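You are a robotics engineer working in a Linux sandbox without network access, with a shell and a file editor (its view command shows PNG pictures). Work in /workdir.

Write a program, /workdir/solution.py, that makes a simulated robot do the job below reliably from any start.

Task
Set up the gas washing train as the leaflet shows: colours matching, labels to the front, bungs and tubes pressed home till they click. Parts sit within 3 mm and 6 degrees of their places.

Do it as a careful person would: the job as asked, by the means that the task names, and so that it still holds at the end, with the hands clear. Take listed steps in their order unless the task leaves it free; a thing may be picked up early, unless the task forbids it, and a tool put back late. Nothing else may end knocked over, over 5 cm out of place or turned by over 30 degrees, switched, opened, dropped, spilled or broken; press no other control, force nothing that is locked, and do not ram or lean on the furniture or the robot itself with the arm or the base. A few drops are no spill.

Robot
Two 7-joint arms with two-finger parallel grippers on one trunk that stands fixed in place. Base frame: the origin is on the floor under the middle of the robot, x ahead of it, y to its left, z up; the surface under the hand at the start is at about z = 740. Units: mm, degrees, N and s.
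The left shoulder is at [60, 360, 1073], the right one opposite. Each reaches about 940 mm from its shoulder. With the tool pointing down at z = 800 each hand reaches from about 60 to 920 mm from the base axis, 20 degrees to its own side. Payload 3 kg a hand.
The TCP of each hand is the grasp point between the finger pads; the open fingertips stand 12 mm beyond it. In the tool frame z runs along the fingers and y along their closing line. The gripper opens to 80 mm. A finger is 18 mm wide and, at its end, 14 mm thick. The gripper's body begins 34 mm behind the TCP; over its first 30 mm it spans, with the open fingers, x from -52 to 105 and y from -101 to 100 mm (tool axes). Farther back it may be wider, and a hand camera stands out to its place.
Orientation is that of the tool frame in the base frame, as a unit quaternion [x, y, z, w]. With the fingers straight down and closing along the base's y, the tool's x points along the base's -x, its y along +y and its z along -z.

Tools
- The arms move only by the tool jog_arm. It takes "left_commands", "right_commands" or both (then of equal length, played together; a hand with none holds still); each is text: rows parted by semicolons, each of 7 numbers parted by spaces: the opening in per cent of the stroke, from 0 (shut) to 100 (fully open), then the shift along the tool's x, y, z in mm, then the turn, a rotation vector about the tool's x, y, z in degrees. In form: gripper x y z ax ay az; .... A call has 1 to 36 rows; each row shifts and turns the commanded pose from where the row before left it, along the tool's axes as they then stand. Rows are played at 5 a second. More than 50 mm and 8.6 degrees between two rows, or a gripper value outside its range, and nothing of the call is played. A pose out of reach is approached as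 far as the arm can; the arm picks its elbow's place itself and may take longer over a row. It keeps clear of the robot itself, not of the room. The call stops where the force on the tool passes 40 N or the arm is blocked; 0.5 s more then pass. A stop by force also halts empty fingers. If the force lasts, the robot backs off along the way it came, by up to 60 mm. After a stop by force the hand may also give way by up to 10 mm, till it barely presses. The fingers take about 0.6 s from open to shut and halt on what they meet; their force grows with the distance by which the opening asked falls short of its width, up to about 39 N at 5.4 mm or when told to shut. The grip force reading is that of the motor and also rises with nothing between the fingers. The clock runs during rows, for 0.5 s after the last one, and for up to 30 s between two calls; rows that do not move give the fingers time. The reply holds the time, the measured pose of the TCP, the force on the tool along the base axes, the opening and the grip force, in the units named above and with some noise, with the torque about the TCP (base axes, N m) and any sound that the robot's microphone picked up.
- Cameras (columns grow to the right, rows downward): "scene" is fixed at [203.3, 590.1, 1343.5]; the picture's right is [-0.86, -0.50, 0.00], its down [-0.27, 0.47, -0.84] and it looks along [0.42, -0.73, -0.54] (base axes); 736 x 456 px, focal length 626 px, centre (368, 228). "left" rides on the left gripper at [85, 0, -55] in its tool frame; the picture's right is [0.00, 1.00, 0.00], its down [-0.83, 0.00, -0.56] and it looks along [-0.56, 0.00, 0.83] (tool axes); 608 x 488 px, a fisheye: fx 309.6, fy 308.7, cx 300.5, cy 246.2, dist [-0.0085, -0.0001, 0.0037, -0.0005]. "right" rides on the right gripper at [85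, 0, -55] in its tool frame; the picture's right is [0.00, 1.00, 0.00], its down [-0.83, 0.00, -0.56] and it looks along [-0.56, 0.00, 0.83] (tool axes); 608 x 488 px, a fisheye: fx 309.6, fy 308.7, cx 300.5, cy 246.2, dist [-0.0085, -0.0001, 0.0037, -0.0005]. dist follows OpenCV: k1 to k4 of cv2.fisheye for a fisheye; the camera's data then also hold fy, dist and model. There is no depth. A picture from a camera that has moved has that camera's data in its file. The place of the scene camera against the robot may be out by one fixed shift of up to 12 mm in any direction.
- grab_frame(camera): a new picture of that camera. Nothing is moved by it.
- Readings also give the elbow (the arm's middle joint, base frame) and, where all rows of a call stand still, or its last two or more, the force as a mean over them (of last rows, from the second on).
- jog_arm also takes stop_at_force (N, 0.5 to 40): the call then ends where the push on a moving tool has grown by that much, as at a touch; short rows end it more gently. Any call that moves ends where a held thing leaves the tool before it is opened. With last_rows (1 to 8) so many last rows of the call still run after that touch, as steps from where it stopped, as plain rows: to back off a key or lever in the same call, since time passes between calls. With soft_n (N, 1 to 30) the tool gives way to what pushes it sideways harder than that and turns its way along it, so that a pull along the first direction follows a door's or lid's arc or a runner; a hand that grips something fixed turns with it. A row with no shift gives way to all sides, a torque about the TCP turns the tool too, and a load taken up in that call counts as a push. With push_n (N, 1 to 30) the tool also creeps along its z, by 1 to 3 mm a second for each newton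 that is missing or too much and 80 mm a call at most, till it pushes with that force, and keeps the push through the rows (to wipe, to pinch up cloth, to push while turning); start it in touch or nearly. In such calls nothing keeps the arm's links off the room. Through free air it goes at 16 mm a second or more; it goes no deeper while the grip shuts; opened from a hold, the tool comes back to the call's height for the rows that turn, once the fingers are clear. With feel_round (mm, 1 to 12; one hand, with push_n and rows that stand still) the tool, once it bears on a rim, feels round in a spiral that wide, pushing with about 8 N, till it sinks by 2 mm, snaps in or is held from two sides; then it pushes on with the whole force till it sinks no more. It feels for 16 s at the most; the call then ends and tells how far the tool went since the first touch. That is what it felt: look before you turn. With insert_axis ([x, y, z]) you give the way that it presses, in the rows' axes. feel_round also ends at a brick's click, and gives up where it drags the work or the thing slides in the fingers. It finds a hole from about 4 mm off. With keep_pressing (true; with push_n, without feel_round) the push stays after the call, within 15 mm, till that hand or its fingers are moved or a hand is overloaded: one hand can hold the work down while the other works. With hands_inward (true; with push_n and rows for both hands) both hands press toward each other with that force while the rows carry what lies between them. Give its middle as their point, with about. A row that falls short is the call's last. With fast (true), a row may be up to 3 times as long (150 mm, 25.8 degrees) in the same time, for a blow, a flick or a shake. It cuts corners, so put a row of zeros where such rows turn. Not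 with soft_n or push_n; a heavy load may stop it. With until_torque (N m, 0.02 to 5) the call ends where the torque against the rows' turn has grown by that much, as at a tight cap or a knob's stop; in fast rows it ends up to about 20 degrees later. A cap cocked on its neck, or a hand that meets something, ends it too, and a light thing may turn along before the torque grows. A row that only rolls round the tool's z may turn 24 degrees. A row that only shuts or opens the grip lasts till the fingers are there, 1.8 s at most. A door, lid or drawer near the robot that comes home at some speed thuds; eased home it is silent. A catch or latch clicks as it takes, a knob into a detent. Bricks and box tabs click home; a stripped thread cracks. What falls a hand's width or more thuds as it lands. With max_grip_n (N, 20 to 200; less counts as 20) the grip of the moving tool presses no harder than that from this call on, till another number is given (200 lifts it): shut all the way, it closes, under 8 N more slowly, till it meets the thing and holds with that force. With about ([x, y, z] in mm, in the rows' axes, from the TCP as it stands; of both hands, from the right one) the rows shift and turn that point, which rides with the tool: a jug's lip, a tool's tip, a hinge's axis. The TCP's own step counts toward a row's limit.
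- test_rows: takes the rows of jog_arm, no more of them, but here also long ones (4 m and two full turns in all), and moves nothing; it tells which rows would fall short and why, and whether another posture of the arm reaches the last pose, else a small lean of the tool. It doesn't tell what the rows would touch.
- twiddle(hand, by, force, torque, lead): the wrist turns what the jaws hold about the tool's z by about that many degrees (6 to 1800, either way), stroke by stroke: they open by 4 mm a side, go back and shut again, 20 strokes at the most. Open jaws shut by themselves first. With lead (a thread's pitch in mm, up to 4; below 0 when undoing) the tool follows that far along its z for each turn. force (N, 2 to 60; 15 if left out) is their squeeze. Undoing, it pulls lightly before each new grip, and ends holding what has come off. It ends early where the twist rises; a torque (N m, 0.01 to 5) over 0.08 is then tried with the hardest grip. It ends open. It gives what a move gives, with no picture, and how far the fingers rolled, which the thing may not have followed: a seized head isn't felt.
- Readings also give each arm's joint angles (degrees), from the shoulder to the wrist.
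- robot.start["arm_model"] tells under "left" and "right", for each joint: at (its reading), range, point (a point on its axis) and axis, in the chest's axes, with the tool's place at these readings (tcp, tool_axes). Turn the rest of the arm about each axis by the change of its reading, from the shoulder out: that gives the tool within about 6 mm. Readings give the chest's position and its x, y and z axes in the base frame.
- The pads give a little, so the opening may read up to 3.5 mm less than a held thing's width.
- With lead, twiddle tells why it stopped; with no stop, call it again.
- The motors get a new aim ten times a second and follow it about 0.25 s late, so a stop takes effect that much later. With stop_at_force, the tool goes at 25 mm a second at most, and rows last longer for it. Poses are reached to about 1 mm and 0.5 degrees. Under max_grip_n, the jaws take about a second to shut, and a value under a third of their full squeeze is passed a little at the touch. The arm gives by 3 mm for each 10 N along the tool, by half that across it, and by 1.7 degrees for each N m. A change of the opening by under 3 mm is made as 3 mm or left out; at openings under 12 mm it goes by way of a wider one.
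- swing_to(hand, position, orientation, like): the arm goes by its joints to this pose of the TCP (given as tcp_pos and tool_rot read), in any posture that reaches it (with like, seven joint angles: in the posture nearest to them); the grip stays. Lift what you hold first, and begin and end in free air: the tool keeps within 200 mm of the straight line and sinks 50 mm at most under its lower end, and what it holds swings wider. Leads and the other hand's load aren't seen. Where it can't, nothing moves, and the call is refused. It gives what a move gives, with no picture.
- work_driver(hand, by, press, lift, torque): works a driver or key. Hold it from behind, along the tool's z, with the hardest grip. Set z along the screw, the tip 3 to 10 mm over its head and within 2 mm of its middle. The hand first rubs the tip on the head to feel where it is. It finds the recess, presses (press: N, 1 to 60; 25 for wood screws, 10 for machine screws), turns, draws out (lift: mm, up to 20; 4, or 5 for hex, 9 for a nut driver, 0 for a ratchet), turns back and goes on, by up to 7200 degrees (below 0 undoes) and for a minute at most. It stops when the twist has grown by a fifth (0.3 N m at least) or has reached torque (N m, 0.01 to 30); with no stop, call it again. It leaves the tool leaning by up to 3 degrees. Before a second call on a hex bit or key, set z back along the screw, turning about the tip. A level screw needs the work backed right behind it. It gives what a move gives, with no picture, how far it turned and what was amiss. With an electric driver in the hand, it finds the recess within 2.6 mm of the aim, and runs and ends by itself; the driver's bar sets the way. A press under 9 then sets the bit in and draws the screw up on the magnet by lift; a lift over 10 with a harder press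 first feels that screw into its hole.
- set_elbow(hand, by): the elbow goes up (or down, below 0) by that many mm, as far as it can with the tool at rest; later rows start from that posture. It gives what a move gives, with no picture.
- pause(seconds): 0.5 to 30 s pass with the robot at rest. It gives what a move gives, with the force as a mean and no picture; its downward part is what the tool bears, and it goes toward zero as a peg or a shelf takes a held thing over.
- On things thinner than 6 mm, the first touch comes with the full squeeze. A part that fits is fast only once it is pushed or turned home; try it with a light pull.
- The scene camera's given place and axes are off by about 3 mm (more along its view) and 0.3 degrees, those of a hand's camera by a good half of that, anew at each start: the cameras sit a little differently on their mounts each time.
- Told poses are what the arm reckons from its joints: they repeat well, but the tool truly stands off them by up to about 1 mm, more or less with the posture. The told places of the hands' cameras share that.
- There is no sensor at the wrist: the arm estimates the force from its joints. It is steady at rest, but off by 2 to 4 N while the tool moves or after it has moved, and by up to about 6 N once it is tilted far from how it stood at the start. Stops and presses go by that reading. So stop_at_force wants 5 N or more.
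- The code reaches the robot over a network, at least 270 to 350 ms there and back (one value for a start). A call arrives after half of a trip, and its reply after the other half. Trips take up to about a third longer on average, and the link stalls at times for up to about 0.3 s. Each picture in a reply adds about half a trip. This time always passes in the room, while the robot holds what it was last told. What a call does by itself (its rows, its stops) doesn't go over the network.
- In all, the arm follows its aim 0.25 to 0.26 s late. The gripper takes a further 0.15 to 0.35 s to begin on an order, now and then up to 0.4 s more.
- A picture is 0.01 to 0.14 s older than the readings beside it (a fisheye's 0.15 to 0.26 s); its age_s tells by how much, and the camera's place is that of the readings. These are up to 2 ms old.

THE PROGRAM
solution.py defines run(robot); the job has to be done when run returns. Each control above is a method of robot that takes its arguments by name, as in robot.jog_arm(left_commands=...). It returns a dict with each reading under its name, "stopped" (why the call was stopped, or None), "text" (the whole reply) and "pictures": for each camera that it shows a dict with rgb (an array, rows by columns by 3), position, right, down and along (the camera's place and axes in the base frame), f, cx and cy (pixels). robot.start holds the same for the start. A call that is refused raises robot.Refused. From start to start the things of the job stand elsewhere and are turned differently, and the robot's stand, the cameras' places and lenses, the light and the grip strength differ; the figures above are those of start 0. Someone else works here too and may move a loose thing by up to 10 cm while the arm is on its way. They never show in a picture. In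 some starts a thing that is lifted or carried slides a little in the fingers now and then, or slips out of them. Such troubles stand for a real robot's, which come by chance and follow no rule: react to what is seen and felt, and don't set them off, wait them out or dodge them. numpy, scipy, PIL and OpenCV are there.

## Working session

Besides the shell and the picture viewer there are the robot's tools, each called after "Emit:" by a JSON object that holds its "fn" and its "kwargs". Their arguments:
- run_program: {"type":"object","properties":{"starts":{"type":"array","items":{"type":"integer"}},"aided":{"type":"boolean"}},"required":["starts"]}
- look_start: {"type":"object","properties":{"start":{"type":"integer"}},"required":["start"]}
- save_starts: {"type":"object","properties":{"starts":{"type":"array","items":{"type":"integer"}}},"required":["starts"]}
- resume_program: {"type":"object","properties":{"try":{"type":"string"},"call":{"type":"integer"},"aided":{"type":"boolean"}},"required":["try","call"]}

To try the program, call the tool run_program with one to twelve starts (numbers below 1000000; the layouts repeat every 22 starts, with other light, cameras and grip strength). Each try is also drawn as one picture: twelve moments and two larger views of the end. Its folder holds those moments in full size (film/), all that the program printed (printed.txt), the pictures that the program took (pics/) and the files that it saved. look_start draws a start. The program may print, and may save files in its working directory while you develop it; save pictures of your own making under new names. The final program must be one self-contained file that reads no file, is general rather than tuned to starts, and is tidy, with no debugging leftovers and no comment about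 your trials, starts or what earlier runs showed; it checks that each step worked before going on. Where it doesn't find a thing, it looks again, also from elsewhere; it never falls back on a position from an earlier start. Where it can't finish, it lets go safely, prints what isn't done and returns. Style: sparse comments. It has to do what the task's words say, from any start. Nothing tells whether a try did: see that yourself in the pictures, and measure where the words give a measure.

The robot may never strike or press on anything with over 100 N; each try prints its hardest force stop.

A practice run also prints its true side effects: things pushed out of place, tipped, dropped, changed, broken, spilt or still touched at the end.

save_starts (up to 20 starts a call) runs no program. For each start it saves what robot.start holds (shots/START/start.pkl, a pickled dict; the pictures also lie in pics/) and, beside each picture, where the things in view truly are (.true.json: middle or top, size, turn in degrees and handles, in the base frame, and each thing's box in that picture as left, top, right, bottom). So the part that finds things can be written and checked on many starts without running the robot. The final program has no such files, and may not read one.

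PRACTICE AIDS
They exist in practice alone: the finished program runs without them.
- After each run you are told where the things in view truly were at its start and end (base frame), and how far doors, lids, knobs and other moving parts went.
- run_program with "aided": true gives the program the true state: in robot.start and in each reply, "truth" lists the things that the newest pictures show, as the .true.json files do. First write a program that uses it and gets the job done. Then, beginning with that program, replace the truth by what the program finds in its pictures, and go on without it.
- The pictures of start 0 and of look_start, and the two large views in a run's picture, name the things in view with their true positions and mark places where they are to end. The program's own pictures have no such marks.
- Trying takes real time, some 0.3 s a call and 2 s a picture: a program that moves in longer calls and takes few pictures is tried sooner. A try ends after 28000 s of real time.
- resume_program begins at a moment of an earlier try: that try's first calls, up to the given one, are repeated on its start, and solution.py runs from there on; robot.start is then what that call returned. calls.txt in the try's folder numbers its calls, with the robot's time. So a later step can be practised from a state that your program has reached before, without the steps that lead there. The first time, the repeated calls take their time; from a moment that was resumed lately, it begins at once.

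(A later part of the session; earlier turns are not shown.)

```bash
cd /workdir && cat src/f_plan.py
```

```text
# ---------------------------------------------------------------- planning

BACK_OFF, HOVER = 25.0, 50.0
Move = collections.namedtuple("Move", "cost part arm grasp width slack goal fitting")


def cloud(xs, ys, zs, margin):
    """Points of the hand, each with the room that it wants round it."""
    return np.array([(*point, margin) for point in itertools.product(xs, ys, zs)], float)


@functools.cache
def hand_points(opening):
    """The hand in its tool frame, as groups of points; the first two groups are the fingers."""
    fingers = [np.vstack([cloud((-9, -3, 3, 9), opening / 2 + np.array(ys), (z,), 1.5)
                          for z, ys in ((12, (2, 8, 14)), (6, (0, 14)), (0, (0, 14)), (-6, (0, 15)), (-13, (8, 19)),
                                        (-20, (12, 24)), (-27, (12, 27)), (-33, (6, 27)))]) * (1, side, 1, 1)
               for side in (1, -1)]
    body = [np.vstack([cloud((-24, -12, 0, 12, 24), ys, (-34,), 6), cloud((-31, 31), ys, (-45, -62, -82, -105), 6)])
            for ys in np.linspace(-96, 96, 18).reshape(3, 6)]
    ends = [cloud((-22, -8, 8, 22), (y,), (-37, -50, -70, -90, -105), 6) for y in (-101, 101)]
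    camera = [cloud((74, 85, 97, 108), (-13, 0, 13), (-48, -66, -84), 6), cloud((45, 60), (-8, 8), (-75, -95), 6),
              cloud((-52, -42), (-16, 0, 16), (-44, -62, -80), 6)]
    wrist = [np.array([(*(48 * heading(a) - z * Z), 10) for a in range(0, 360, 30) for z in (120, 150, 185, 220)]),
             cloud((-30, 0, 30), (70, 90), (-112, -150), 8)]
    return fingers + body + ends + camera + wrist


def part_points(part, pose):
    groups = []
    for frame_, half, corner in part.solids_at(pose):
        rim = [(0, 0, 0)] if half[0] < 10 else [np.clip(40 * heading(a), -half, half) if corner < half[0]
                                                else half[0] * heading(a) for a in range(0, 360, 45)]
        points = [np.add(p, z * Z) for p in rim for z in np.linspace(-half[2], half[2], 2 + int(half[2] / 5))]
        groups.append(np.c_[apply(frame_, points), np.full(len(points), 1.5 + half[0] * (half[0] < 10))])
    return groups


def clearance(solids, poses, groups, most=30.0):
    """For each tool pose, how much room the points have to spare from the solids; below 0 if they hit the bench."""
    poses = np.asarray(poses)
    spare = np.full(len(poses), most)
    for group in groups:
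        points = group[:, :3] @ poses[:, :3, :3].transpose(0, 2, 1) + poses[:, None, :3, 3]
        over_bench = (points[..., 2] - TABLE - group[:, 3]).min(1) + 1.5
        spare = np.where(over_bench < 0, np.minimum(spare, over_bench), spare)
        middles = points.mean(1)
        radius = np.linalg.norm(points[0] - middles[0], axis=1).max() + group[0, 3]
        for shape in solids:
            near = np.flatnonzero((distance(shape, middles) - radius < spare) & (spare > -8))
            if len(near):
                spare[near] = np.minimum(spare[near], (distance(shape, points[near]) - group[:, 3]).min(1))
    return spare


def backed(poses, length=BACK_OFF):
    return np.asarray(poses) @ frame((0, 0, -length))


def above(poses):
    """Where the open hand waits before it takes hold, and where it goes after letting go."""
    return raised(backed(poses), HOVER)


def upward(height):
    return [share * height * Z for share in (1 / 3, 2 / 3, 1)]


def parked(arm):
    return frame((440, arm.side * 350, 1100), tool_rotation(0))


class Planner:
    def __init__(self, arms, bench, parts):
        self.arms, self.bench, self.parts = arms, bench, parts
        self.fixed = bench.solids()

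    @contextlib.contextmanager
    def supposing(self, poses):
        """Plans as if some parts had these other poses."""
        before = {part: part.pose for part in poses}
        for part, pose in poses.items():
            part.pose = pose
        yield
        for part, pose in before.items():
            part.pose = pose

    def solids(self, arm, *without):
        """All that the arm has to keep clear of."""
        shapes = list(self.fixed)
        for part in self.parts:
            if part.pose is not None and part not in without:
                shapes += part.solids_at(part.pose)
        for other in self.arms:
            if arm not in (other, None):
                shapes.append(solid(parked(other)[:3, 3] + 200 * Z, (110, 110, 215)))
        return shapes

    @staticmethod
    def link_room(arm, q, solids):
        """The room to spare round the elbow, the forearm and the wrist."""
        _, joints, axes = arm.kinematics.forward(q)
        spheres = [(joints[:, 3], 60 * axes[:, 3], 88), (joints[:, 3:5].mean(1), 65 * axes[:, 5], 72), (joints[:, 4], 70 * axes[:, 5], 60)]
        points = np.stack([middle + side * across for middle, across, _ in spheres for side in (-1, 0, 1)], 1)
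        room = np.min([distance(shape, points) for shape in solids] + [points[..., 2] - TABLE], 0)
        return (room - np.repeat([radius for *_, radius in spheres], 3)).min(1)

    def arm_cost(self, arm, poses, solids):
        """How awkward the poses are for the arm; inf where it can't reach them or its links would hit something."""
        if not len(poses):
            return np.zeros(0)
        q, cost = arm.kinematics.solve(poses)
        spare = self.link_room(arm, q, solids)
        return np.where(spare > 0, cost + ramp(spare, 30, 0), np.inf)

    def station_cost(self, arm, part, tools, widths, shifts):
        """The cost of taking or leaving the part at these tool poses and openings; inf where it can't be done.

        The shifts lead the part from there into free air."""
        solids, tools = self.solids(arm, part), tools.reshape(-1, 4, 4)
        spare, widths = np.full(len(tools), 30.0), np.resize(widths, len(tools))
        stages = [tools, backed(tools, BACK_OFF / 2), backed(tools), raised(backed(tools), HOVER / 2), above(tools)]
        stages += [frame(shift) @ tools for shift in shifts]
        for width, poses in itertools.product(set(widths), stages):
            rows = np.flatnonzero((widths == width) & (spare > 0))
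            if len(rows):
                spare[rows] = np.minimum(spare[rows], clearance(solids, poses[rows], hand_points(width), 10))
        cost = np.where(spare > 0, 4 * ramp(spare, 10, 0) ** 2, np.inf)
        for poses, weight in ((tools, 2.0), (stages[4], 0.5), (stages[-1], 0.5)):
            rows = np.flatnonzero(np.isfinite(cost))
            cost[rows] += weight * self.arm_cost(arm, poses[rows], solids)
        return cost

    def way_out(self, part):
        """Shifts that take the part into free air: straight up, or first along a funnel's stem."""
        if isinstance(part, Funnel):
            axis, solids = unit(part.pose[:3, 2] * (1, 1, 0)), self.solids(None, part)
            for length in (0, -30, 30, -60, 60, -90, 90, -120, 120):
                shifts = [20 * Z + share * length * axis for share in (np.linspace(0, 1, 4) if length else (0,))]
                shifts += [length * axis + height * Z for height in (35, 55, 75, 95)]
                if clearance(solids, [frame(s) @ part.pose for s in shifts], part_points(part, np.eye(4))).min() > 2:
                    return shifts
        return upward(part.lift)

    def best_move(self, part, goals, fitting, goal_costs=0.0):
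        """The best move that takes the part to one of the goals, or None."""
        grasps, widths, costs = part.grasp_table(fitting)
        way_out, way_in, found = self.way_out(part), upward(part.hover if fitting else 25), []
        for arm in self.arms:
            narrow = self.station_cost(arm, part, part.pose @ grasps, widths + 8, way_out) + costs + 1
            rows = np.argsort(narrow)[:min(np.isfinite(narrow).sum(), 100)]
            wide = self.station_cost(arm, part, part.pose @ grasps[rows], widths[rows] + 16, way_out) + costs[rows]
            slacks = np.where(wide <= narrow[rows], 16, 8)
            bounds = np.minimum(wide, narrow[rows])[:, None] + np.resize(goal_costs, len(goals))
            pairs, moves = np.argsort(bounds, axis=None), []
            for first in range(0, min(len(pairs), 2400), 400):
                n, g = np.unravel_index(pairs[first:first + 400], bounds.shape)
                k = rows[n]
                total = bounds[n, g] + self.station_cost(arm, part, goals[g] @ grasps[k], widths[k] + 8, way_in)
                moves += [Move(total[i], part, arm, grasps[k[i]], widths[k[i]], slacks[n[i]], goals[g[i]], fitting)
                          for i in np.flatnonzero(np.isfinite(total))]
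                if len(moves) > 40:
                    break
            found += moves
        found.sort(key=lambda move: move.cost)
        tries = found[:6] + found[6::max(len(found) // 10, 1)]
        return next((move for move in tries if self.has_way(move, way_out[-1], way_in[-1])), None)

    def has_way(self, move, lifted, hovering):
        """Whether the arm can get to the part, and with it to the goal."""
        arm, part, tool = move.arm, move.part, move.part.pose @ move.grasp
        hand = hand_points(move.width + move.slack)
        if self.route(arm, parked(arm), above(tool), hand) is None:
            return False
        with self.supposing({part: None}):
            load = part_points(part, inverse(move.grasp))
            return self.route(arm, frame(lifted) @ tool, frame(hovering) @ move.goal @ move.grasp, hand + load) is not None

    def still_free(self, move):
        """Whether the move's grasp can be taken where its part is now known to be."""
        part, opening = move.part, move.width + move.slack - 2
        return np.isfinite(self.station_cost(move.arm, part, part.pose @ move.grasp, opening, self.way_out(part))[0])

    def homes(self, part):
        home = part.home(self.bench.tray)
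        return np.array([home @ upright(0, 0, 0, yaw) for yaw in (range(0, 360, 15) if part.round else (0,))])

    def fitting(self, part):
        return self.best_move(part, self.homes(part), True)

    def at_its_turn(self, part):
        return self.supposing({p: p.home(self.bench.tray) for p in self.parts[:self.parts.index(part)] if not p.done})

    def free_places(self, part):
        """Poses on the open bench from which the part can be fitted, and what that will cost."""
        solids = self.solids(None, part) + [s for p in self.parts for s in p.solids_at(self.bench.tray @ p.place)]
        spots = floor_grid(np.arange(430, 800, 20.0), np.arange(-330, 380, 20.0), TABLE + 10).reshape(-1, 3)
        room = np.minimum(np.min([distance(shape, spots) for shape in solids], 0), 125)
        room -= 0.1 * np.linalg.norm((spots[:, :2] - (560, 0)) * (1, 0.5), axis=1)
        chosen = []
        for _ in range(12):
            chosen.append(spots[room.argmax()])
            room[np.linalg.norm(spots - chosen[-1], axis=1) < 70] = -99
        poses = np.array([part.resting(x, y, yaw) for x, y, _ in chosen for yaw in range(0, 360, 30)])
        poses = poses[clearance(solids, raised(poses, 8), part_points(part, np.eye(4))) > 18]
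        grasp, width, _ = min(part.grasps(True), key=lambda g: g[2])
        costs = np.full(len(poses), np.inf)
        for arm in self.arms:
            with self.at_its_turn(part):
                fitting = self.station_cost(arm, part, self.homes(part) @ grasp, width + 8, upward(part.hover))
                costs = np.minimum(costs, fitting.min() + self.station_cost(arm, part, poses @ grasp, width + 30, upward(30)))
        return poses[np.isfinite(costs)], costs[np.isfinite(costs)]

    def aside(self, part, may_clear=True):
        """A move that puts the part, or else what hems it in, down in the open; None if there is none."""
        places, costs = self.free_places(part) if part.resting(0, 0, 0) is not None else ([], [])
        if not len(places):
            return None
        move = self.best_move(part, places, False, costs)
        if move or not may_clear:
            return move
        for other in self.neighbours(part, part.pose, 130):
            with self.supposing({other: None}):
                helps = self.best_move(part, places, False, costs)
            move = self.aside(other, False) if helps else None
            if move:
                return move
        return None

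    def neighbours(self, part, pose, reach):
        """The loose parts within reach of the part at this pose, nearest first."""
        points = np.vstack(part_points(part, pose))[:, :3]
        gaps = {p: min(distance(shape, points).min() for shape in p.solids_at(p.pose))
                for p in self.parts if p is not part and not p.done and p.pose is not None}
        return sorted((p for p in gaps if gaps[p] < reach), key=gaps.get)

    def next_move(self, part):
        """The move that takes the part home, or one that makes way for that."""
        home = part.home(self.bench.tray)
        for other in self.neighbours(part, home, 10):
            return self.aside(other)
        move = self.fitting(part)
        if move and (move.cost < 7 or part.shifts):
            return move
        with self.supposing({p: None for p in self.neighbours(part, home, 60)}):
            hindered = move is None and self.fitting(part)
        if hindered:
            return self.aside(self.neighbours(part, home, 60)[0])
        return self.aside(part) or move

    def early_move(self, part):
        """A move into the open for a part that the ones before it would hem in; else None."""
        with self.at_its_turn(part):
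            move = self.fitting(part)
            if move and move.cost < 7:
                return None
            later = self.aside(part, False) or move
        now = self.aside(part)
        return now if now and (later is None or now.cost < later.cost - 1.5) else None

    def route(self, arm, start, target, groups):
        """A clear path that the arm can follow to the target, as low as may be; None if there is none."""
        solids, low = self.solids(arm), min(start[2, 3], target[2, 3])
        joints = arm.kinematics.solve([start])[0][0]
        most = min(14, clearance(solids, [start, target], groups).min() - 1)
        inland = (min(start[0, 3], target[0, 3], 620), (start[1, 3] + target[1, 3]) / 2)
        ways = itertools.product((0, 20, 45, 75, 110, 150, 200, 260), (0, 1))
        best, best_spare = None, min(0, most - 1)
        for extra, detour in sorted(ways, key=lambda way: way[0] + 120 * way[1]):
            first, last = (raised(pose, max(low + extra - pose[2, 3], 0)) for pose in (start, target))
            ends = [frame((*inland, low + extra), pose[:3, :3]) if detour else pose for pose in (first, last)]
            for laps in (0, -1, 1):
                legs = [(start, first, 0), (first, ends[0], 0), (*ends, laps), (ends[1], last, 0), (last, target, 0)]
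                legs = [leg for leg in legs if leg[2] or sum(gap(*leg[:2])) > 0.01] or legs[-1:]
                path = [pose for a, b, n in legs for pose in between(a, b, 30, n)]
                spare = clearance(solids, [pose for a, b, n in legs for pose in between(a, b, 12, n)], groups, 14).min()
                if spare > best_spare + 0.5 or spare >= most:
                    q = arm.kinematics.follow(joints, path)
                    if q is not None and self.link_room(arm, q[1:], solids).min() > -10:
                        best, best_spare = path, spare
                        if spare >= most:
                            return path
        return best
```

```bash
cd /workdir && cat src/g_job.py && cat dev/hook.py && cat lg build resume
```

```text
# ---------------------------------------------------------------- the job

SURVEY = ((480, 330, 0), (480, 90, 0), (660, 70, 0), (660, 330, 0), (790, 290, -80), (780, 110, -130), (600, 330, -125))


class Trouble(Exception):
    pass


class Job:
    def __init__(self, robot):
        readings = dict(robot.start)
        self.arms = [Arm(robot, name, readings) for name in HANDS]
        self.parts = parts_list()
        self.bench = self.planner = None
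        self.held = self.way_back = None

    # ---- moving and looking

    def outline(self, arm):
        """The points of the hand and of what it holds."""
        load = part_points(self.held.part, inverse(self.held.grasp)) if self.held and self.held.arm is arm else []
        return hand_points(max(arm.width, arm.opening)) + load

    def sweep(self, arm, path):
        solids = self.planner.solids(arm) if self.planner else [solid((600, -740, 1000), (900, 200, 900))]
        return arm.sweep(path, lambda q: Planner.link_room(arm, q, solids))

    def travel(self, arm, target):
        path = self.planner.route(arm, arm.aim, target, self.outline(arm))
        if path is None:
            raise Trouble("no clear way")
        stopped = self.sweep(arm, path)
        self.check_hold()
        if stopped or gap(arm.pose, target)[0] > 6:
            raise Trouble("the arm was stopped on its way")

    def park(self, arms):
        for arm in arms:
            if gap(arm.pose, parked(arm))[0] > 10:
                self.travel(arm, parked(arm))

    def look(self, arm, pose):
        """Pictures from both sides of a tool pose, or from higher up where there is no room."""
        across = unit(pose[:3, 1] * (1, 1, 0))
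        across *= 1 if across @ (arm.aim - pose)[:3, 3] > 0 else -1
        solids, views = self.planner.solids(arm), []
        for side in (1, -1):
            poses = np.array([shifted(pose, side * reach * across + rise * Z)
                              for reach, rise in ((38, 0), (38, 25), (20, 0), (38, 55), (20, 55), (0, 0))])
            free = (clearance(solids, poses, self.outline(arm)) > 5) & np.isfinite(self.planner.arm_cost(arm, poses, solids))
            self.travel(arm, poses[free.argmax()] if free.any() else pose)
            views.append(arm.view())
        return views

    def survey(self):
        """Takes pictures of the whole bench from high above it with both hands."""
        views = []
        for arm in self.arms:
            pictures = []
            for x, y, yaw in SURVEY:
                self.sweep(arm, between(arm.aim, frame((x, arm.side * y, 990), tool_rotation(arm.side * yaw)), 45))
                pictures.append(arm.picture())
            self.sweep(arm, between(arm.aim, parked(arm), 45))
            if self.bench is None:
                arm.mount, arm.balance = calibrate_mount(pictures[:3], arm.width), white_balance(pictures[:2])
            views += [arm.view(picture) for picture in pictures]
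        return views

    def search(self):
        """Finds the bench's fittings and all loose parts anew."""
        for arm in self.arms:
            arm.opening = 80.0
        views = self.survey()
        self.bench = Bench(views, self.bench and self.bench.tray)
        for part in self.parts:
            if not part.done:
                part.pose = part.find(views, self.bench)
        self.bench.note_clutter(views, self.parts)
        self.planner = Planner(self.arms, self.bench, self.parts)

    def begin(self):
        for arm in self.arms:
            arm.move(parked(arm), 45)
        self.search()

    # ---- taking hold

    def locate(self, part, views, shift):
        pose, share = part.refit(views, self.bench)
        if min(share, 1.5 * part.shown(views[-1], pose)) < 0.35 or gap(pose, part.pose)[0] > shift:
            raise Trouble(f"the {part.name} isn't where it was")
        part.pose = pose

    def take(self, move):
        arm, part, grasp = move.arm, move.part, move.grasp
        self.park(other for other in self.arms if other is not arm)
        arm.opening = 80.0
        views = self.look(arm, shifted(above(part.pose @ grasp), -part.pose[:3, :3] @ grasp[:3, 3] * (1, 1, 0)))
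        self.locate(part, views, 30)
        if not self.planner.still_free(move):
            return False
        arm.grip(move.width + move.slack)
        self.travel(arm, above(part.pose @ grasp))
        arm.move(backed(part.pose @ grasp), 12)
        views.append(arm.view())
        self.locate(part, views, 5)
        if arm.move(part.pose @ grasp, 4, stop_at_force=9):
            if gap(arm.pose, part.pose @ grasp)[0] > 3:
                raise Trouble(f"the hand met something at the {part.name}")
            arm.play([raised(arm.aim, 1)])
        miss = inverse(part.pose @ grasp) @ arm.pose
        grasp = nudged(grasp, np.r_[miss[:3, 3], rotvec(miss[:3, :3])] * (1, 0, 1, 0, 1, 0))  # the pads centre the part
        arm.grip(0)
        if not max(move.width - 8, 2) < arm.width < move.width + 5:
            raise Trouble(f"the fingers missed the {part.name}")
        way_out = [arm.aim] + [frame(shift) @ arm.aim for shift in self.planner.way_out(part)]
        self.held, self.way_back, part.pose = move._replace(grasp=grasp, width=arm.width), way_out[::-1], None
        stopped = arm.play(through(way_out, 5), stop_at_force=14)
        self.check_hold()
        if stopped:
            raise Trouble(f"the {part.name} doesn't come free")
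        return True

    def check_hold(self):
        if self.held and self.held.arm.width < 2:
            name, self.held = self.held.part.name, None
            raise Trouble(f"the {name} slipped out")

    def check_grasp(self, views, more=lambda pose, view: [], least=0.0):
        """Measures how the part sits in the fingers; a change of less than least is taken for noise."""
        held = self.held
        grasp, share = held.part.fit_held([view.moved(held.arm.mount) for view in views], held.grasp, more)
        if share > 0.3 and gap(grasp, held.grasp)[0] > least:
            self.held = held._replace(grasp=grasp)

    def let_go(self, pose):
        arm, part = self.held.arm, self.held.part
        opening, self.held, part.pose = self.held.width + 11, None, pose
        arm.grip(opening)
        arm.play(between(arm.aim, backed(arm.aim), 6) + between(backed(arm.aim), above(arm.aim), 20))

    # ---- putting down and fitting

    def lower(self, arm, home, bottom, catches):
        """Goes down to a height over the tool pose home, slowly where a touch is due. Returns the height reached."""
        top = height = arm.pose[2, 3] - home[2, 3]
        path = []
        while height > bottom:
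            height -= 1.2 if any(-3 < height - catch < 6 for catch in catches) else 4
            path.append(raised(arm.aim, height - top))
        stopped = arm.play(path, stop_at_force=7)
        self.check_hold()
        return arm.pose[2, 3] - home[2, 3], bool(stopped)

    def put_down(self):
        arm, part, goal = self.held.arm, self.held.part, self.held.goal
        self.travel(arm, raised(goal @ self.held.grasp, 25))
        self.lower(arm, goal @ self.held.grasp, -8, (0,))
        part.shifts += 1
        self.let_go(goal)

    def seat(self, views):
        """Where the held part goes, as these views show it."""
        arm, part, goal = self.held.arm, self.held.part, self.held.goal
        others = [shape for p in self.parts if p.done and isinstance(p, Tube) for shape in p.solids_at(p.pose)]
        to_part = inverse(self.held.grasp @ arm.mount)
        home = part.home(self.bench.tray, [view.without(part.solids_at(view.pose @ to_part) + others) for view in views])
        return frame(home[:3, 3], (goal if part.round else home)[:3, :3])

    def sight_tip(self, home):
        """Holds a tube's tip in front of the bung's bare top, and measures both in one picture."""
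        arm, part, bung = self.held.arm, self.held.part, self.held.part.seats[-1][0]
        tool = raised(home @ self.held.grasp, part.catches[0] + 12)
        eye, tip = apply(tool, arm.mount[:3, 3]), apply(raised(home, part.catches[0] + 12), part.tip)
        behind = eye + (tip - eye) * (eye[2] - bung.pose[2, 3]) / (eye[2] - tip[2])
        spots = apply(bung.pose, [r * heading(a) for r in (11, 13) for a in range(0, 360, 15)])
        trails = spots[:, None] + np.arange(-3, 13, 1.5)[:, None] * unit((behind - eye) * (1, 1, 0))
        poses = np.array([shifted(tool, spot - behind) for spot in spots])
        room = clearance(self.planner.solids(arm), poses, self.outline(arm))
        score = (bung.bare(apply(inverse(bung.pose), trails), 3.5) * np.linspace(2, 1, trails.shape[1])).sum(1)
        self.travel(arm, poses[np.argmax(score + 2 * np.minimum(room, 4))])
        view = arm.view()
        top = arm.mount @ inverse(view.pose) @ bung.pose
        for with_end in (False, True):
            self.check_grasp([view], functools.partial(part.tip_outlines, top=top, with_end=with_end))
        return self.seat([view])

    def line_up(self, beyond):
        """Brings the held part just over its opening, or a little beyond as the camera sees it. Returns its home."""
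        arm, part, goal = self.held.arm, self.held.part, self.held.goal
        views = self.look(arm, raised(goal @ self.held.grasp, part.hover))
        self.check_grasp(views)
        home = self.seat(views)
        if isinstance(part, Tube):
            for _ in range(3):
                before, home = self.held.grasp, self.sight_tip(home)
                if np.linalg.norm(apply(inverse(before), part.tip) - apply(inverse(self.held.grasp), part.tip)) < 4:
                    break
        else:
            self.travel(arm, raised(home @ self.held.grasp, part.catches[0] + 14))
            self.check_grasp([arm.view()], least=2.5)
        home = shifted(home, beyond * unit((apply(home, part.tip) - apply(home @ self.held.grasp, arm.mount[:3, 3])) * (1, 1, 0)))
        tool = raised(home @ self.held.grasp, part.catches[0] + 6)
        arm.move(tool, 6)
        arm.settle(tool, apply(inverse(self.held.grasp), part.tip))
        return home

    def insert(self, home):
        """Lowers the part into its opening. Where it lands on a rim, a bottle feels its way in; the others come out."""
        arm, part = self.held.arm, self.held.part
        tool = home @ self.held.grasp
        height, _ = self.lower(arm, tool, -1.5, part.catches + (0,))
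        if height > 3 and isinstance(part, Bottle):
            arm.rest(5, push_n=10, feel_round=4, insert_axis=(-arm.aim[2, :3]).tolist())
            height, _ = self.lower(arm, tool, -1.5, (0,))
        if height > 3:
            arm.move(raised(arm.aim, part.catches[0] + 15 - height), 4, stop_at_force=14)
        return height <= 3

    def press(self, unloaded):
        """Presses the part home till it clicks, and as firmly as it needs."""
        arm, part, depth = self.held.arm, self.held.part, 0.0
        while arm.force[2] - unloaded[2] < (part.firm if "snap" in arm.heard else 31) and depth < 22:
            depth += 1.4
            if arm.move(raised(arm.aim, -1.4), 0.7):
                depth = 0
                break
        if depth > 1:
            arm.move(raised(arm.aim, depth - 1), 3)
        return "snap" in arm.heard

    def fit(self):
        arm, part = self.held.arm, self.held.part
        for beyond in (0, 0, -2.5, 2.5, -5):
            home = self.line_up(beyond)
            arm.heard, unloaded = "", arm.force
            if self.insert(home):
                break
        else:
            raise Trouble(f"the {part.name} doesn't go in")
        clicked = isinstance(part, Bottle) or self.press(unloaded)
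        self.let_go(home)
        part.done = True
        if not clicked:
            print(f"The {part.name} didn't click.")

    # ---- the whole job

    def carry_out(self, move):
        try:
            if self.take(move):
                self.fit() if move.fitting else self.put_down()
        except Trouble as trouble:
            print(f"{trouble}: looking again.")
            self.recover(move.arm)

    def put_back(self):
        """Takes the held part back the way it came; where there is no way, sets it down below."""
        arm, way = self.held.arm, self.way_back
        if min(gap(arm.pose, pose)[0] for pose in through(way, 2)) > 4:
            try:
                arm.move(raised(arm.aim, 20), 5, stop_at_force=14)
                self.travel(arm, way[0])
            except Trouble:
                way = [frame((*arm.aim[:2, 3], way[-1][2, 3]), arm.aim[:3, :3])]
        if self.held:
            ahead = [pose for pose in way if pose[2, 3] < arm.aim[2, 3] + 1]
            arm.play(through([arm.aim] + ahead + [raised(way[-1], -3)], 3), stop_at_force=8)
            self.let_go(None)

    def recover(self, arm):
        if self.held:
            self.put_back()
        else:
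            arm.grip(max(arm.width + 10, arm.opening))
            arm.move(above(arm.aim), 8, stop_at_force=14)
        self.park(self.arms)
        self.search()

    def work(self):
        self.begin()
        for part in self.parts[1:]:
            for _ in range(4):
                move = part.pose is not None and not part.shifts and self.planner.early_move(part)
                if not move:
                    break
                self.carry_out(move)
        for part in 2 * self.parts:
            for _ in range(6):
                due = not part.done and part.pose is not None and all(seat.done for seat, _ in part.seats)
                move = due and self.planner.next_move(part)
                if not move:
                    break
                self.carry_out(move)
        for part in self.parts:
            if not part.done:
                print(f"The {part.name} isn't in place.")
        self.park(self.arms)


def run(robot):
    Job(robot).work()


import pickle, json, traceback, time as _time
NAMES={'red bottle':'generator bottle','blue bottle':'wash bottle','yellow bottle':'trap bottle'}
def _f(x):
    if isinstance(x,np.ndarray) and x.shape==(4,4): return f'[{x[0,3]:.1f} {x[1,3]:.1f} {x[2,3]:.1f} y{bearing(x[:,0] if lean(x)<45 or lean(x)>135 else x[:,2]):.1f} l{lean(x):.1f}]'
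    if isinstance(x,np.ndarray): return str(np.round(x,1).tolist())
    if isinstance(x,float): return f'{x:.2f}'
    return str(x)
class Proxy:
    def __init__(s, robot):
        s.r=robot; s.Refused=robot.Refused; s.k=0; s.start=robot.start; s.n=0; s.truth={}; s.log=open('log.txt','w'); s.views=[]; s.fits=[]; s.fresh=[]; s.moved=[]; s.states={}
        for t in s.start.get('truth',[]): s.truth[t['name']]=t
    def __getattr__(s,name):
        f=getattr(s.r,name)
        def g(**k):
            try: r=f(**k)
            except s.Refused as e: s.say('REFUSED',name,e); raise
            s.n+=1
            s.fresh=[t['name'] for t in r.get('truth',[])]
            for t in r.get('truth',[]): s.truth[t['name']]=t
            h='left' if 'left_commands' in k or k.get('hand')=='left' else 'right'
            if name=='grab_frame': s.log.write(f"{s.n} pic {k['camera']}\n"); r['pictures'][k['camera']]['n']=s.n; r['pictures'][k['camera']]['k']=s.k; s.k+=1
            else:
                o=' '.join(f'{a[:4]}={b}' for a,b in k.items() if not a.endswith('commands') and a not in ('hand','position','orientation','like','insert_axis'))
                s.log.write(f"{s.n} t{r.get('clock')} {name[:3]} {h[0]} {o} p{r.get(h+'_tcp_pos')} w{r.get(h+'_width')} F{r.get(h+'_contact_force')} q{[round(x) for x in r.get(h+'_joint angles',[])]} {(r.get('stopped') or '')[:110]} {r.get('heard') or ''}\n")
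            if 'feel_round' in k: s.say('feel',[l for l in r['text'].split('\n') if 'feel' in l or 'felt' in l or 'touch' in l][:2])
            s.log.flush()
            return r
        return g
    def say(s,*a):
        s.log.write(f'#{s.n} '+' '.join(map(_f,a))+'\n'); s.log.flush()
    def tr(s,n):
        n=NAMES.get(n,n); t=s.truth.get(n); return f"T{'' if n in s.fresh else '(old)'}{[int(c) for c in t['centre']]} y{t['yaw']:.0f} l{t['tilt']}" if t else ''
    def close(s):
        pickle.dump((s.views,s.fits),open('rec.pkl','wb')); pickle.dump(s.states,open('states.pkl','wb'))
def instrument(R):
    def wrap_(cls,name,after):
        f=cls.__dict__[name]
        def g(self,*a,**k):
            r=f(self,*a,**k); after(self,r,*a); return r
        setattr(cls,name,g)
    view0=Arm.view
    def view(self,picture=None):
        picture=picture or self.picture(); v=view0(self,picture); v.id=len(R.views)
        R.views.append(dict(pic={a:b for a,b in picture.items() if a!='rgb'},pose=v.pose,opening=v.opening,balance=self.balance,hand=self.name,mount=self.mount,truth={n:R.truth[n] for n in R.fresh})); return v
    Arm.view=view
    def refit(p,r,views,bench):
        R.fits.append(('refit',p.name,[v.id for v in views],p.pose,r)); R.say('refit',p.name,len(views),r[0],r[1],float(p.shown(views[-1],r[0])),R.tr(p.name))
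    for c in (Part,Funnel): wrap_(c,'refit',refit)
    def held(p,r,views,grasp,more=None):
        R.fits.append(('held',p.name,[v.id for v in views],grasp,r,[(s.name,s.pose) for s,x in p.seats])); d=inverse(r[0])@grasp
        R.say('held',p.name,len(views),np.r_[d[:3,3],rotvec(d[:3,:3])],'tip',apply(inverse(r[0]),p.tip)-apply(inverse(grasp),p.tip),r[1])
    wrap_(Part,'fit_held',held)
    def home(p,r,tray,views=()):
        if len(views): R.fits.append(('home',p.name,[v.id for v in views],tray,r,[(s.name,s.pose) for s,x in p.seats])); R.say('home',p.name,r,'vs tray',(r-tray@p.place)[:2,3])
    for c in (Part,Bottle): wrap_(c,'home',home)
    wrap_(Job,'lower',lambda j,r,*a: R.say('lower',float(r[0]),r[1]))
    wrap_(Job,'press',lambda j,r,*a: R.say('press',r,j.held.arm.heard.split()))
    co=Job.carry_out
    def carry_out(j,m):
        R.say('=== MOVE',m.part.name,m.arm.name,'fit' if m.fitting else 'aside',float(m.cost),'tool',m.part.pose@m.grasp,'to',m.goal@m.grasp,f'cpu{_time.process_time():.0f}')
        R.states[R.n]=pickle.dumps(dict(bench={a:b for a,b in j.bench.__dict__.items() if a not in('grid','covered')},parts=[(p.pose,p.done,p.shifts) for p in j.parts],arms=[{a:(b.__dict__ if a=='kinematics' else b) for a,b in x.__dict__.items() if a not in('robot','readings')} for x in j.arms],readings={a:b for a,b in j.arms[0].readings.items() if a not in('pictures','truth')}))
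        return co(j,m)
    Job.carry_out=carry_out
    T0=Trouble.__init__
    def ti(self,*a): R.say('!!! TROUBLE',*a); T0(self,*a)
    Trouble.__init__=ti
_run=run
def run(robot):
    R=Proxy(robot); instrument(R); R.n=globals().get('FIRST',0)
    try: _run(R)
    except Exception as e: R.say(traceback.format_exc()); print("" if type(e).__name__=="_Stop" else traceback.format_exc()[-400:])
    finally: R.close()
#!/bin/bash
# ./lg RUN FROM TO [width] : log lines for calls FROM..TO without pictures and joints
awk -v a=$2 -v b=$3 '{n=$1; sub("#","",n)} n+0>=a && n+0<=b && $2!="pic"' /workdir/runs/$1*/log.txt | sed -E 's/ t[0-9.]+ / /; s/stopped in row ([0-9]+) \((left|right) hand\): /STOP\1 /; s/the force on the tool changed by as much.*/force/; s/, /,/g' | if [ -z "$Q" ]; then sed -E 's/ q\[[^]]*\]//'; else cat; fi | cut -c1-${4:-150}
#!/bin/bash
cd /workdir
cat src/*.py > solution.py
for f in "$@"; do cat $f >> solution.py; done
python3 -m py_compile solution.py && wc -l solution.py
#!/bin/bash
# ./resume RUN CALL [devfiles]: builds a solution that carries on from the state logged at that call
cd /workdir
python3 - "$1" "$2" > /tmp/res.py <<'P'
import sys,glob,pickle,base64
st=pickle.load(open(glob.glob(f'runs/{sys.argv[1]}*')[0]+'/states.pkl','rb'))[int(sys.argv[2])]
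print(f'''
import base64
FIRST={sys.argv[2]}
_S=pickle.loads(base64.b64decode({base64.b64encode(st)!r}))
def _arm(self,robot,name,readings):
    readings.update({{a:b for a,b in _S['readings'].items() if a not in robot.start}})
    self.__dict__=dict(_S['arms'][HANDS.index(name)],robot=robot,readings=readings)
    k=Kinematics.__new__(Kinematics); k.__dict__=self.kinematics; self.kinematics=k
Arm.__init__=_arm
def _begin(self):
    self.bench=Bench.__new__(Bench); self.bench.__dict__=_S['bench']
    for p,s in zip(self.parts,_S['parts']): p.pose,p.done,p.shifts=s
    self.planner=Planner(self.arms,self.bench,self.parts)
Job.begin=_begin
''')
P
shift; shift
./build dev/hook.py /tmp/res.py "$@"
```

```bash
cd /workdir && for s in 44 45 49 50 52 64; do echo "== $s"; grep -E "MOVE|TROUBLE|lower|press" runs/022_start$s/log.txt | sed -E 's/ tool .*//; s/=== MOVE //; s/ (left|right) / /' | awk '{ if ($2=="lower") printf(" %s", $3); else if ($2=="press") printf(" P%s",substr($3,1,1)); else printf("\n%s %s %s %s %s:",$1,$2,$3,$4,$5)}'; echo; done
```

```text
== 44

#36 red bottle fit 0.09: -0.10
#58 blue bottle fit 3.24: 0.37
#79 yellow bottle fit 3.24: 14.49 0.49
#102 red bung fit 1.67: 0.47 PT
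#132 blue bung fit 1.47: 0.52 PT
#165 yellow bung fit 2.97: 0.55 PT
#195 blue link tube fit: 26.55 0.60 PF
#241 yellow link tube fit: 0.80 PT
#275 thistle funnel aside 2.63: -0.12
#291 thistle funnel fit 0.55: 77.48 78.07 77.86 1.51 PT
#350 drying tube fit 1.03: 1.36 PT
== 45

#36 thistle funnel aside 5.57:
#40 !!! TROUBLE the thistle:
#76 thistle funnel aside 5.69: 0.69
#93 red bottle aside 7.57: 0.50
#109 red bottle fit 0.00: -0.04
#131 blue bottle fit 3.25: 14.06 0.16
#158 yellow bottle fit 4.83: 13.65 -0.05
#182 red bung fit 5.13: 0.68 PT
#215 blue bung fit 1.47: -0.11 PT
#248 yellow bung fit 2.08: 8.97 9.54 9.45 -1.00 PT
#308 blue link tube fit: 0.50 PT
#344 yellow link tube fit: -0.09 PT
#380 thistle funnel fit 0.90: 77.55 77.40 78.57 38.15 79.12
#441 !!! TROUBLE the thistle:
#482 thistle funnel fit 0.89: 75.99 77.88 77.98 2.42 PT
#541 drying tube fit 0.00: 36.68 36.16 35.89 1.12 PT
== 49

#36 thistle funnel aside 3.29:
#44 !!! TROUBLE the thistle:
#80 thistle funnel aside 3.29: 0.10
#95 red bottle aside 1.09: 0.30
#111 red bottle fit 0.00: 16.62 0.92
#138 blue bottle fit 3.24: 16.85 0.55
#162 yellow bottle fit 3.24: 13.65 -0.15
#187 red bung fit 1.47: 1.14 PT
#219 blue bung fit 1.47: 0.70 PT
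#252 yellow bung fit 1.47: 0.40 PT
#283 blue link tube fit: 0.54 PT
#327 yellow link tube fit: 1.05 PT
#366 thistle funnel fit 0.69: 78.55 3.20 79.81 54.82 81.03
#436 !!! TROUBLE the thistle:
#477 thistle funnel fit 0.67: 2.28 PT
#509 drying tube fit 1.03: 29.71 29.24 35.32 0.64 PT
== 50

#36 thistle funnel aside 1.18: 0.96
#52 red bottle fit 0.00: 14.29 0.29
#75 blue bottle aside 4.24: 0.60
#90 blue bottle fit 3.24: 13.84 0.04
#113 yellow bottle fit 3.24: 14.29 0.59
#136 red bung fit 1.91: -0.01 PT
#166 blue bung fit 1.53: -0.21 PT
#198 yellow bung fit 1.77: 9.53 9.60 10.43 -0.38 PT
#263 blue link tube fit: 25.43 25.61 75.68 -0.90 PT
#329 yellow link tube fit: 0.21 PT
#367 thistle funnel fit 0.60: 76.59 76.25 76.62 -0.18 PT
#423 drying tube fit 1.00: 30.03 28.46 30.19 1.68 PT
== 52

#36 thistle funnel aside 6.31: 0.00
#52 red bottle aside 2.52: 0.20
#68 red bottle fit 0.00: 13.97 -0.23
#91 blue bottle fit 3.24: 14.28 0.18
#117 yellow bottle fit 4.74: 0.05
#138 red bung fit 1.57: 0.56 PT
#170 blue bung fit 1.51: 0.29 PT
#202 yellow bung fit 2.20: 0.55 PT
#231 blue link tube fit: 27.05 1.19 PT
#281 yellow link tube fit: 28.06 1.39 PT
#329 thistle funnel fit 0.24: 77.99 77.37 78.76 2.85 PT
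#395 drying tube fit 0.00: 1.15 PT
== 64

#36 thistle funnel aside 10.58:
#40 thistle funnel aside 2.59: 0.00
#59 red bottle fit 0.00: 0.22
#83 blue bottle fit 3.24: 0.08
#105 yellow bottle aside 5.70: 0.20
#122 yellow bottle fit 3.24: 30.91 24.91 26.17 23.37 27.71 27.31
#170 !!! TROUBLE the arm:
#210 yellow bottle fit 3.24: 13.73 0.03
#233 red bung fit 1.47: 0.77 PT
#264 blue bung fit 1.67: 0.42 PT
#299 yellow bung fit 1.47: 0.26 PT
#329 blue link tube fit: 28.07 1.13 PT
#375 yellow link tube fit: 0.43 PT
#408 thistle funnel fit 0.32: 76.29 77.37 76.82 -0.10 PT
#467 drying tube fit 0.00: 28.83 28.98 29.90 1.21 PT
```

```bash
cd /workdir && ls runs | tail -50 | tr '\n' ' '; echo; for d in runs/01[5-9]* runs/02*; do [ -f $d/log.txt ] && echo "$d moves=$(grep -c MOVE $d/log.txt) $(grep -E 'left the tool' $d/log.txt | sed -E 's/^([0-9]+) .* p(\[[^]]*\]) (w[0-9.]*).*/\1\2\3/' | tr '\n' ' ') $(grep TROUBLE $d/log.txt | cut -c1-60 | sed 's/!!! TROUBLE the//' | head -3| tr '\n' ' ')"; done; ls runs/022_start51; cat runs/022_start51/printed.txt | head
```

```text
002_start1 004_start12 005_start12 006_start13 007_start12 008_start12 009_start17 010_start22 010_start23 010_start24 010_start25 010_start26 010_start27 010_start28 010_start29 010_start30 010_start31 010_start32 011_start33 011_start34 011_start35 011_start36 011_start37 011_start38 011_start39 011_start40 011_start41 011_start42 011_start43 012_start21 013_start21 014_start14 014_start21 015_start21 016_start21 017_start21 018_start21 019_start21 020_start47 020_start48 021_start47 022_start44 022_start45 022_start46 022_start49 022_start50 022_start51 022_start52 022_start64 
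runs/015_start21 moves=7  #50  thistle funnel isn't where it was #102  thistle funnel isn't where it was #160  thistle funnel isn't where it was 
runs/016_start21 moves=10  #430  blue link tube doesn't go in #430 !!! TROUBLE held 
runs/017_start21 moves=8  #176  red bung doesn't go in #207  blue bung doesn't go in #237  yellow bung doesn't go in 
runs/018_start21 moves=15  #120  yellow bottle isn't where it was #391 !!! TROUBLE no clear way 
runs/019_start21 moves=9  #47 !!! TROUBLE no clear way #293  yellow link tube doesn't go in 
runs/020_start47 moves=12  #295 !!! TROUBLE no clear way #389  thistle funnel doesn't go in 
runs/020_start48 moves=13 396[558.8, 107.1, 978.3]w0.0  #44  thistle funnel isn't where it was #395  arm was stopped on its way #396  thistle funnel slipped out 
runs/021_start47 moves=1  
runs/022_start44 moves=11  
runs/022_start45 moves=14  #40  thistle funnel isn't where it was #441  thistle funnel doesn't go in 
runs/022_start46 moves=16  #299  blue link tube doesn't go in #343  blue link tube isn't where it was #383  blue link tube isn't where it was 
runs/022_start49 moves=14  #44  thistle funnel isn't where it was #436  thistle funnel doesn't go in 
runs/022_start50 moves=12  
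runs/022_start51 moves=8 95[630.8, 307.1, 902.2]w12.4 249[712.0, -222.9, 838.0]w0.0  #95  arm was stopped on its way #97  yellow bottle slipped out #249  thistle funnel slipped out 
runs/022_start52 moves=12  
runs/022_start64 moves=14  #170  arm was stopped on its way 
calls.txt
film
film.png
log.txt
pics
printed.txt
rec.pkl
solution.py
states.pkl
the arm was stopped on its way: looking again.
the thistle funnel slipped out: looking again.
The yellow bottle isn't in place.
The yellow bung isn't in place.
The yellow link tube isn't in place.
The drying tube isn't in place.
```

```bash
cd /workdir && ./lg 022_start51 80 98 170; ./lg 022_start51 236 250 170; ./lg 020_start48 388 397 200; ./lg 022_start64 122 140 150
```

```text
80 jog l  p[586.1,11.0,826.1] w49.8 F[0.5,0.1,1.2]  
81 jog l stop=7 p[585.9,10.6,803.1] w49.8 F[-0.7,1.5,5.7]  
#81 lower 0.13 False
82 jog l  p[586.0,10.6,803.1] w60.9 F[0.7,0.6,1.9]  
83 jog l  p[586.0,11.1,876.7] w60.9 F[1.8,1.0,0.8]  
#83 === MOVE yellow bottle left fit 3.24 tool [633.2 321.7 797.0 y61.4 l180.0] to [584.8 -80.2 803.0 y-179.8 l180.0] cpu39
84 jog l  p[665.9,303.8,871.0] w79.7 F[2.1,-0.2,-0.2]  
86 jog l  p[599.3,339.5,871.4] w79.7 F[1.8,1.0,-0.4]  
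#87 refit yellow bottle 2 [633.2 321.5 740.0 y151.4 l0.0] 0.74 0.91 T[633,323,782] y151 l0
88 jog l  p[599.2,339.6,871.4] w65.8 F[2.1,0.2,-0.3]  
89 jog l  p[632.7,321.8,870.6] w65.8 F[-1.4,1.6,-0.3]  
90 jog l  p[632.4,321.9,821.9] w65.8 F[2.2,1.0,1.7]  
#91 refit yellow bottle 3 [633.2 321.5 740.0 y151.3 l0.0] 0.68 0.74 T[633,323,782] y151 l0
92 jog l stop=9 p[632.6,322.0,796.9] w65.8 F[1.2,-0.1,3.1]  
93 jog l  p[632.5,322.1,796.5] w49.8 F[1.1,0.0,2.3]  
94 jog l stop=14 p[632.4,321.5,826.7] w49.8 F[-0.2,0.0,-0.4]  
95 jog l  p[630.8,307.1,902.2] w12.4 F[0.3,0.4,0.1] STOP4 the held thing left the tool; the commanded pose is now the measured one 
#95 !!! TROUBLE the arm was stopped on its way
96 jog l stop=14 p[630.8,306.7,922.1] w0.0 F[-0.2,1.1,-1.9]  
97 jog l  p[633.3,321.6,826.7] w0.0 F[0.9,0.6,0.9]  
#97 !!! TROUBLE the yellow bottle slipped out
98 jog l  p[439.6,350.3,1099.6] w0.0 F[1.8,-0.7,0.1]  
236 jog r  p[585.0,50.1,875.3] w21.6 F[-2.1,0.0,1.3]  
237 jog r  p[579.7,49.0,946.6] w21.6 F[-1.9,-1.1,0.7]  
#237 === MOVE thistle funnel right fit 1.45 tool [751.9 -300.3 757.0 y95.8 l138.0] to [586.6 99.4 907.5 y-29.8 l137.0] cpu67
238 jog r  p[706.4,-259.4,825.6] w79.7 F[-0.9,0.6,1.9]  
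240 jog r  p[784.7,-250.8,824.7] w79.7 F[-1.5,-0.4,3.1]  
#241 refit thistle funnel 2 [743.9 -237.2 750.1 y-84.4 l85.0] 0.51 1.00 T[744,-238,749] y168 l85
242 jog r  p[784.6,-250.8,824.7] w46.8 F[-0.9,-0.4,3.1]  
243 jog r  p[751.3,-316.6,825.7] w46.8 F[0.4,0.0,2.9]  
244 jog r  p[750.9,-317.2,776.5] w46.8 F[1.2,0.0,3.2]  
#245 refit thistle funnel 3 [744.2 -237.2 750.1 y-84.3 l85.0] 0.45 0.71 T[744,-238,749] y168 l85
246 jog r stop=9 p[750.5,-300.4,757.2] w46.8 F[1.4,0.4,2.3]  
247 jog r  p[750.5,-300.2,756.9] w29.1 F[1.4,0.6,2.3]  
248 jog r stop=14 p[750.7,-300.2,786.4] w29.1 F[-0.2,0.2,1.8]  
249 jog r  p[712.0,-222.9,838.0] w0.0 F[1.2,-1.3,2.0] STOP8 the held thing left the tool; the commanded pose is now the measured one 
#249 !!! TROUBLE the thistle funnel slipped out
250 jog r  p[712.7,-223.2,837.7] w10.0 F[0.4,-1.2,2.9]  
#388 held thistle funnel 2 [1.6,0.1,1.1,0.1,-3.3,-0.2] tip [-5.2,-0.4,5.8] 0.49
#388 home thistle funnel [583.2 99.4 844.0 y-89.8 l0.0] vs tray [-1.4,-0.6]
389 jog l  p[603.0,97.6,1002.3] w28.9 F[-2.7,-0.7,-3.4]  
#390 held thistle funnel 1 [-1.1,0.0,1.0,-0.1,1.3,0.0] tip [1.6,0.2,-0.9] 0.47
#390 home thistle funnel [583.3 99.6 844.0 y-89.8 l0.0] vs tray [-1.3,-0.4]
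391 jog l  p[586.3,98.7,995.5] w28.9 F[-3.1,0.3,-2.9]  
392 jog l  p[586.0,97.0,995.7] w28.9 F[-2.3,-1.5,-3.5]  
393 jog l stop=7 p[586.2,97.4,985.3] w28.9 F[-2.4,0.1,-1.3] STOP9 force
#393 lower 73.75 True
394 jog l stop=14 p[586.1,97.3,1004.0] w28.9 F[-2.5,-0.3,-3.0]  
395 jog l  p[570.3,64.6,1019.6] w28.9 F[-7.2,2.2,27.0]  
#395 !!! TROUBLE the arm was stopped on its way
396 jog l  p[558.8,107.1,978.3] w0.0 F[-2.9,1.2,-2.8] STOP5 the held thing left the tool; the commanded pose is now the measured one thud
#396 !!! TROUBLE the thistle funnel slipped out
397 jog l  p[439.2,350.2,1098.9] w0.0 F[-0.5,0.2,-1.1]  thud
122 jog l  p[474.0,-13.5,893.9] w55.8 F[0.2,-0.2,0.6]  
#122 === MOVE yellow bottle left fit 3.24 tool [470.0 -10.0 797.0 y90.0 l180.0] to [634.7 -30.0 803.0 y-179.8 l180.0] cpu71
123 jog l  p[507.5,-10.4,872.0] w79.7 F[-0.7,0.2,-0.6]  
125 jog l  p[431.7,-9.7,872.0] w79.7 F[-0.5,1.1,-0.2]  
#126 refit yellow bottle 2 [472.4 -10.6 740.0 y-178.5 l0.0] 0.74 0.96 T[471,-11,782] y-179 l0
127 jog l  p[431.8,-9.6,872.2] w65.7 F[0.2,-0.5,0.7]  
128 jog l  p[472.4,-10.5,871.8] w65.7 F[-0.4,1.1,0.4]  
129 jog l  p[471.8,-10.8,822.3] w65.7 F[-0.6,0.5,1.1]  
#130 refit yellow bottle 3 [472.2 -10.6 740.0 y-178.4 l0.0] 0.70 0.78 T[471,-11,782] y-179 l0
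131 jog l stop=9 p[472.7,-10.8,796.7] w65.7 F[-1.1,0.5,1.3]  
132 jog l  p[472.4,-10.4,796.6] w49.9 F[0.5,0.2,0.6]  
133 jog l stop=14 p[472.1,-10.5,827.1] w49.9 F[-1.1,0.8,-0.6]  
134 jog l  p[634.5,-9.5,838.1] w49.6 F[-0.7,0.6,-1.1]  
136 jog l  p[634.9,-67.8,837.4] w49.6 F[-0.5,0.8,-0.8]  
#137 held yellow bottle 2 [1.6,-0.3,-0.5,1.8,-1.8,-1.7] tip [-0.2,-2.1,-0.5] 0.43
#137 home yellow bottle [634.9 -29.0 746.0 y-89.8 l0.0] vs tray [0.2,1.0]
138 jog l  p[637.1,-29.7,836.0] w49.3 F[0.2,-2.2,4.4]  
#139 held yellow bottle 1 [2.5,-0.1,0.7,0.3,-8.1,-0.4] tip [-5.5,-0.4,0.1] 0.39
140 jog l  p[641.5,-29.9,833.5] w49.3 F[-0.6,-1.6,19.2]  
```

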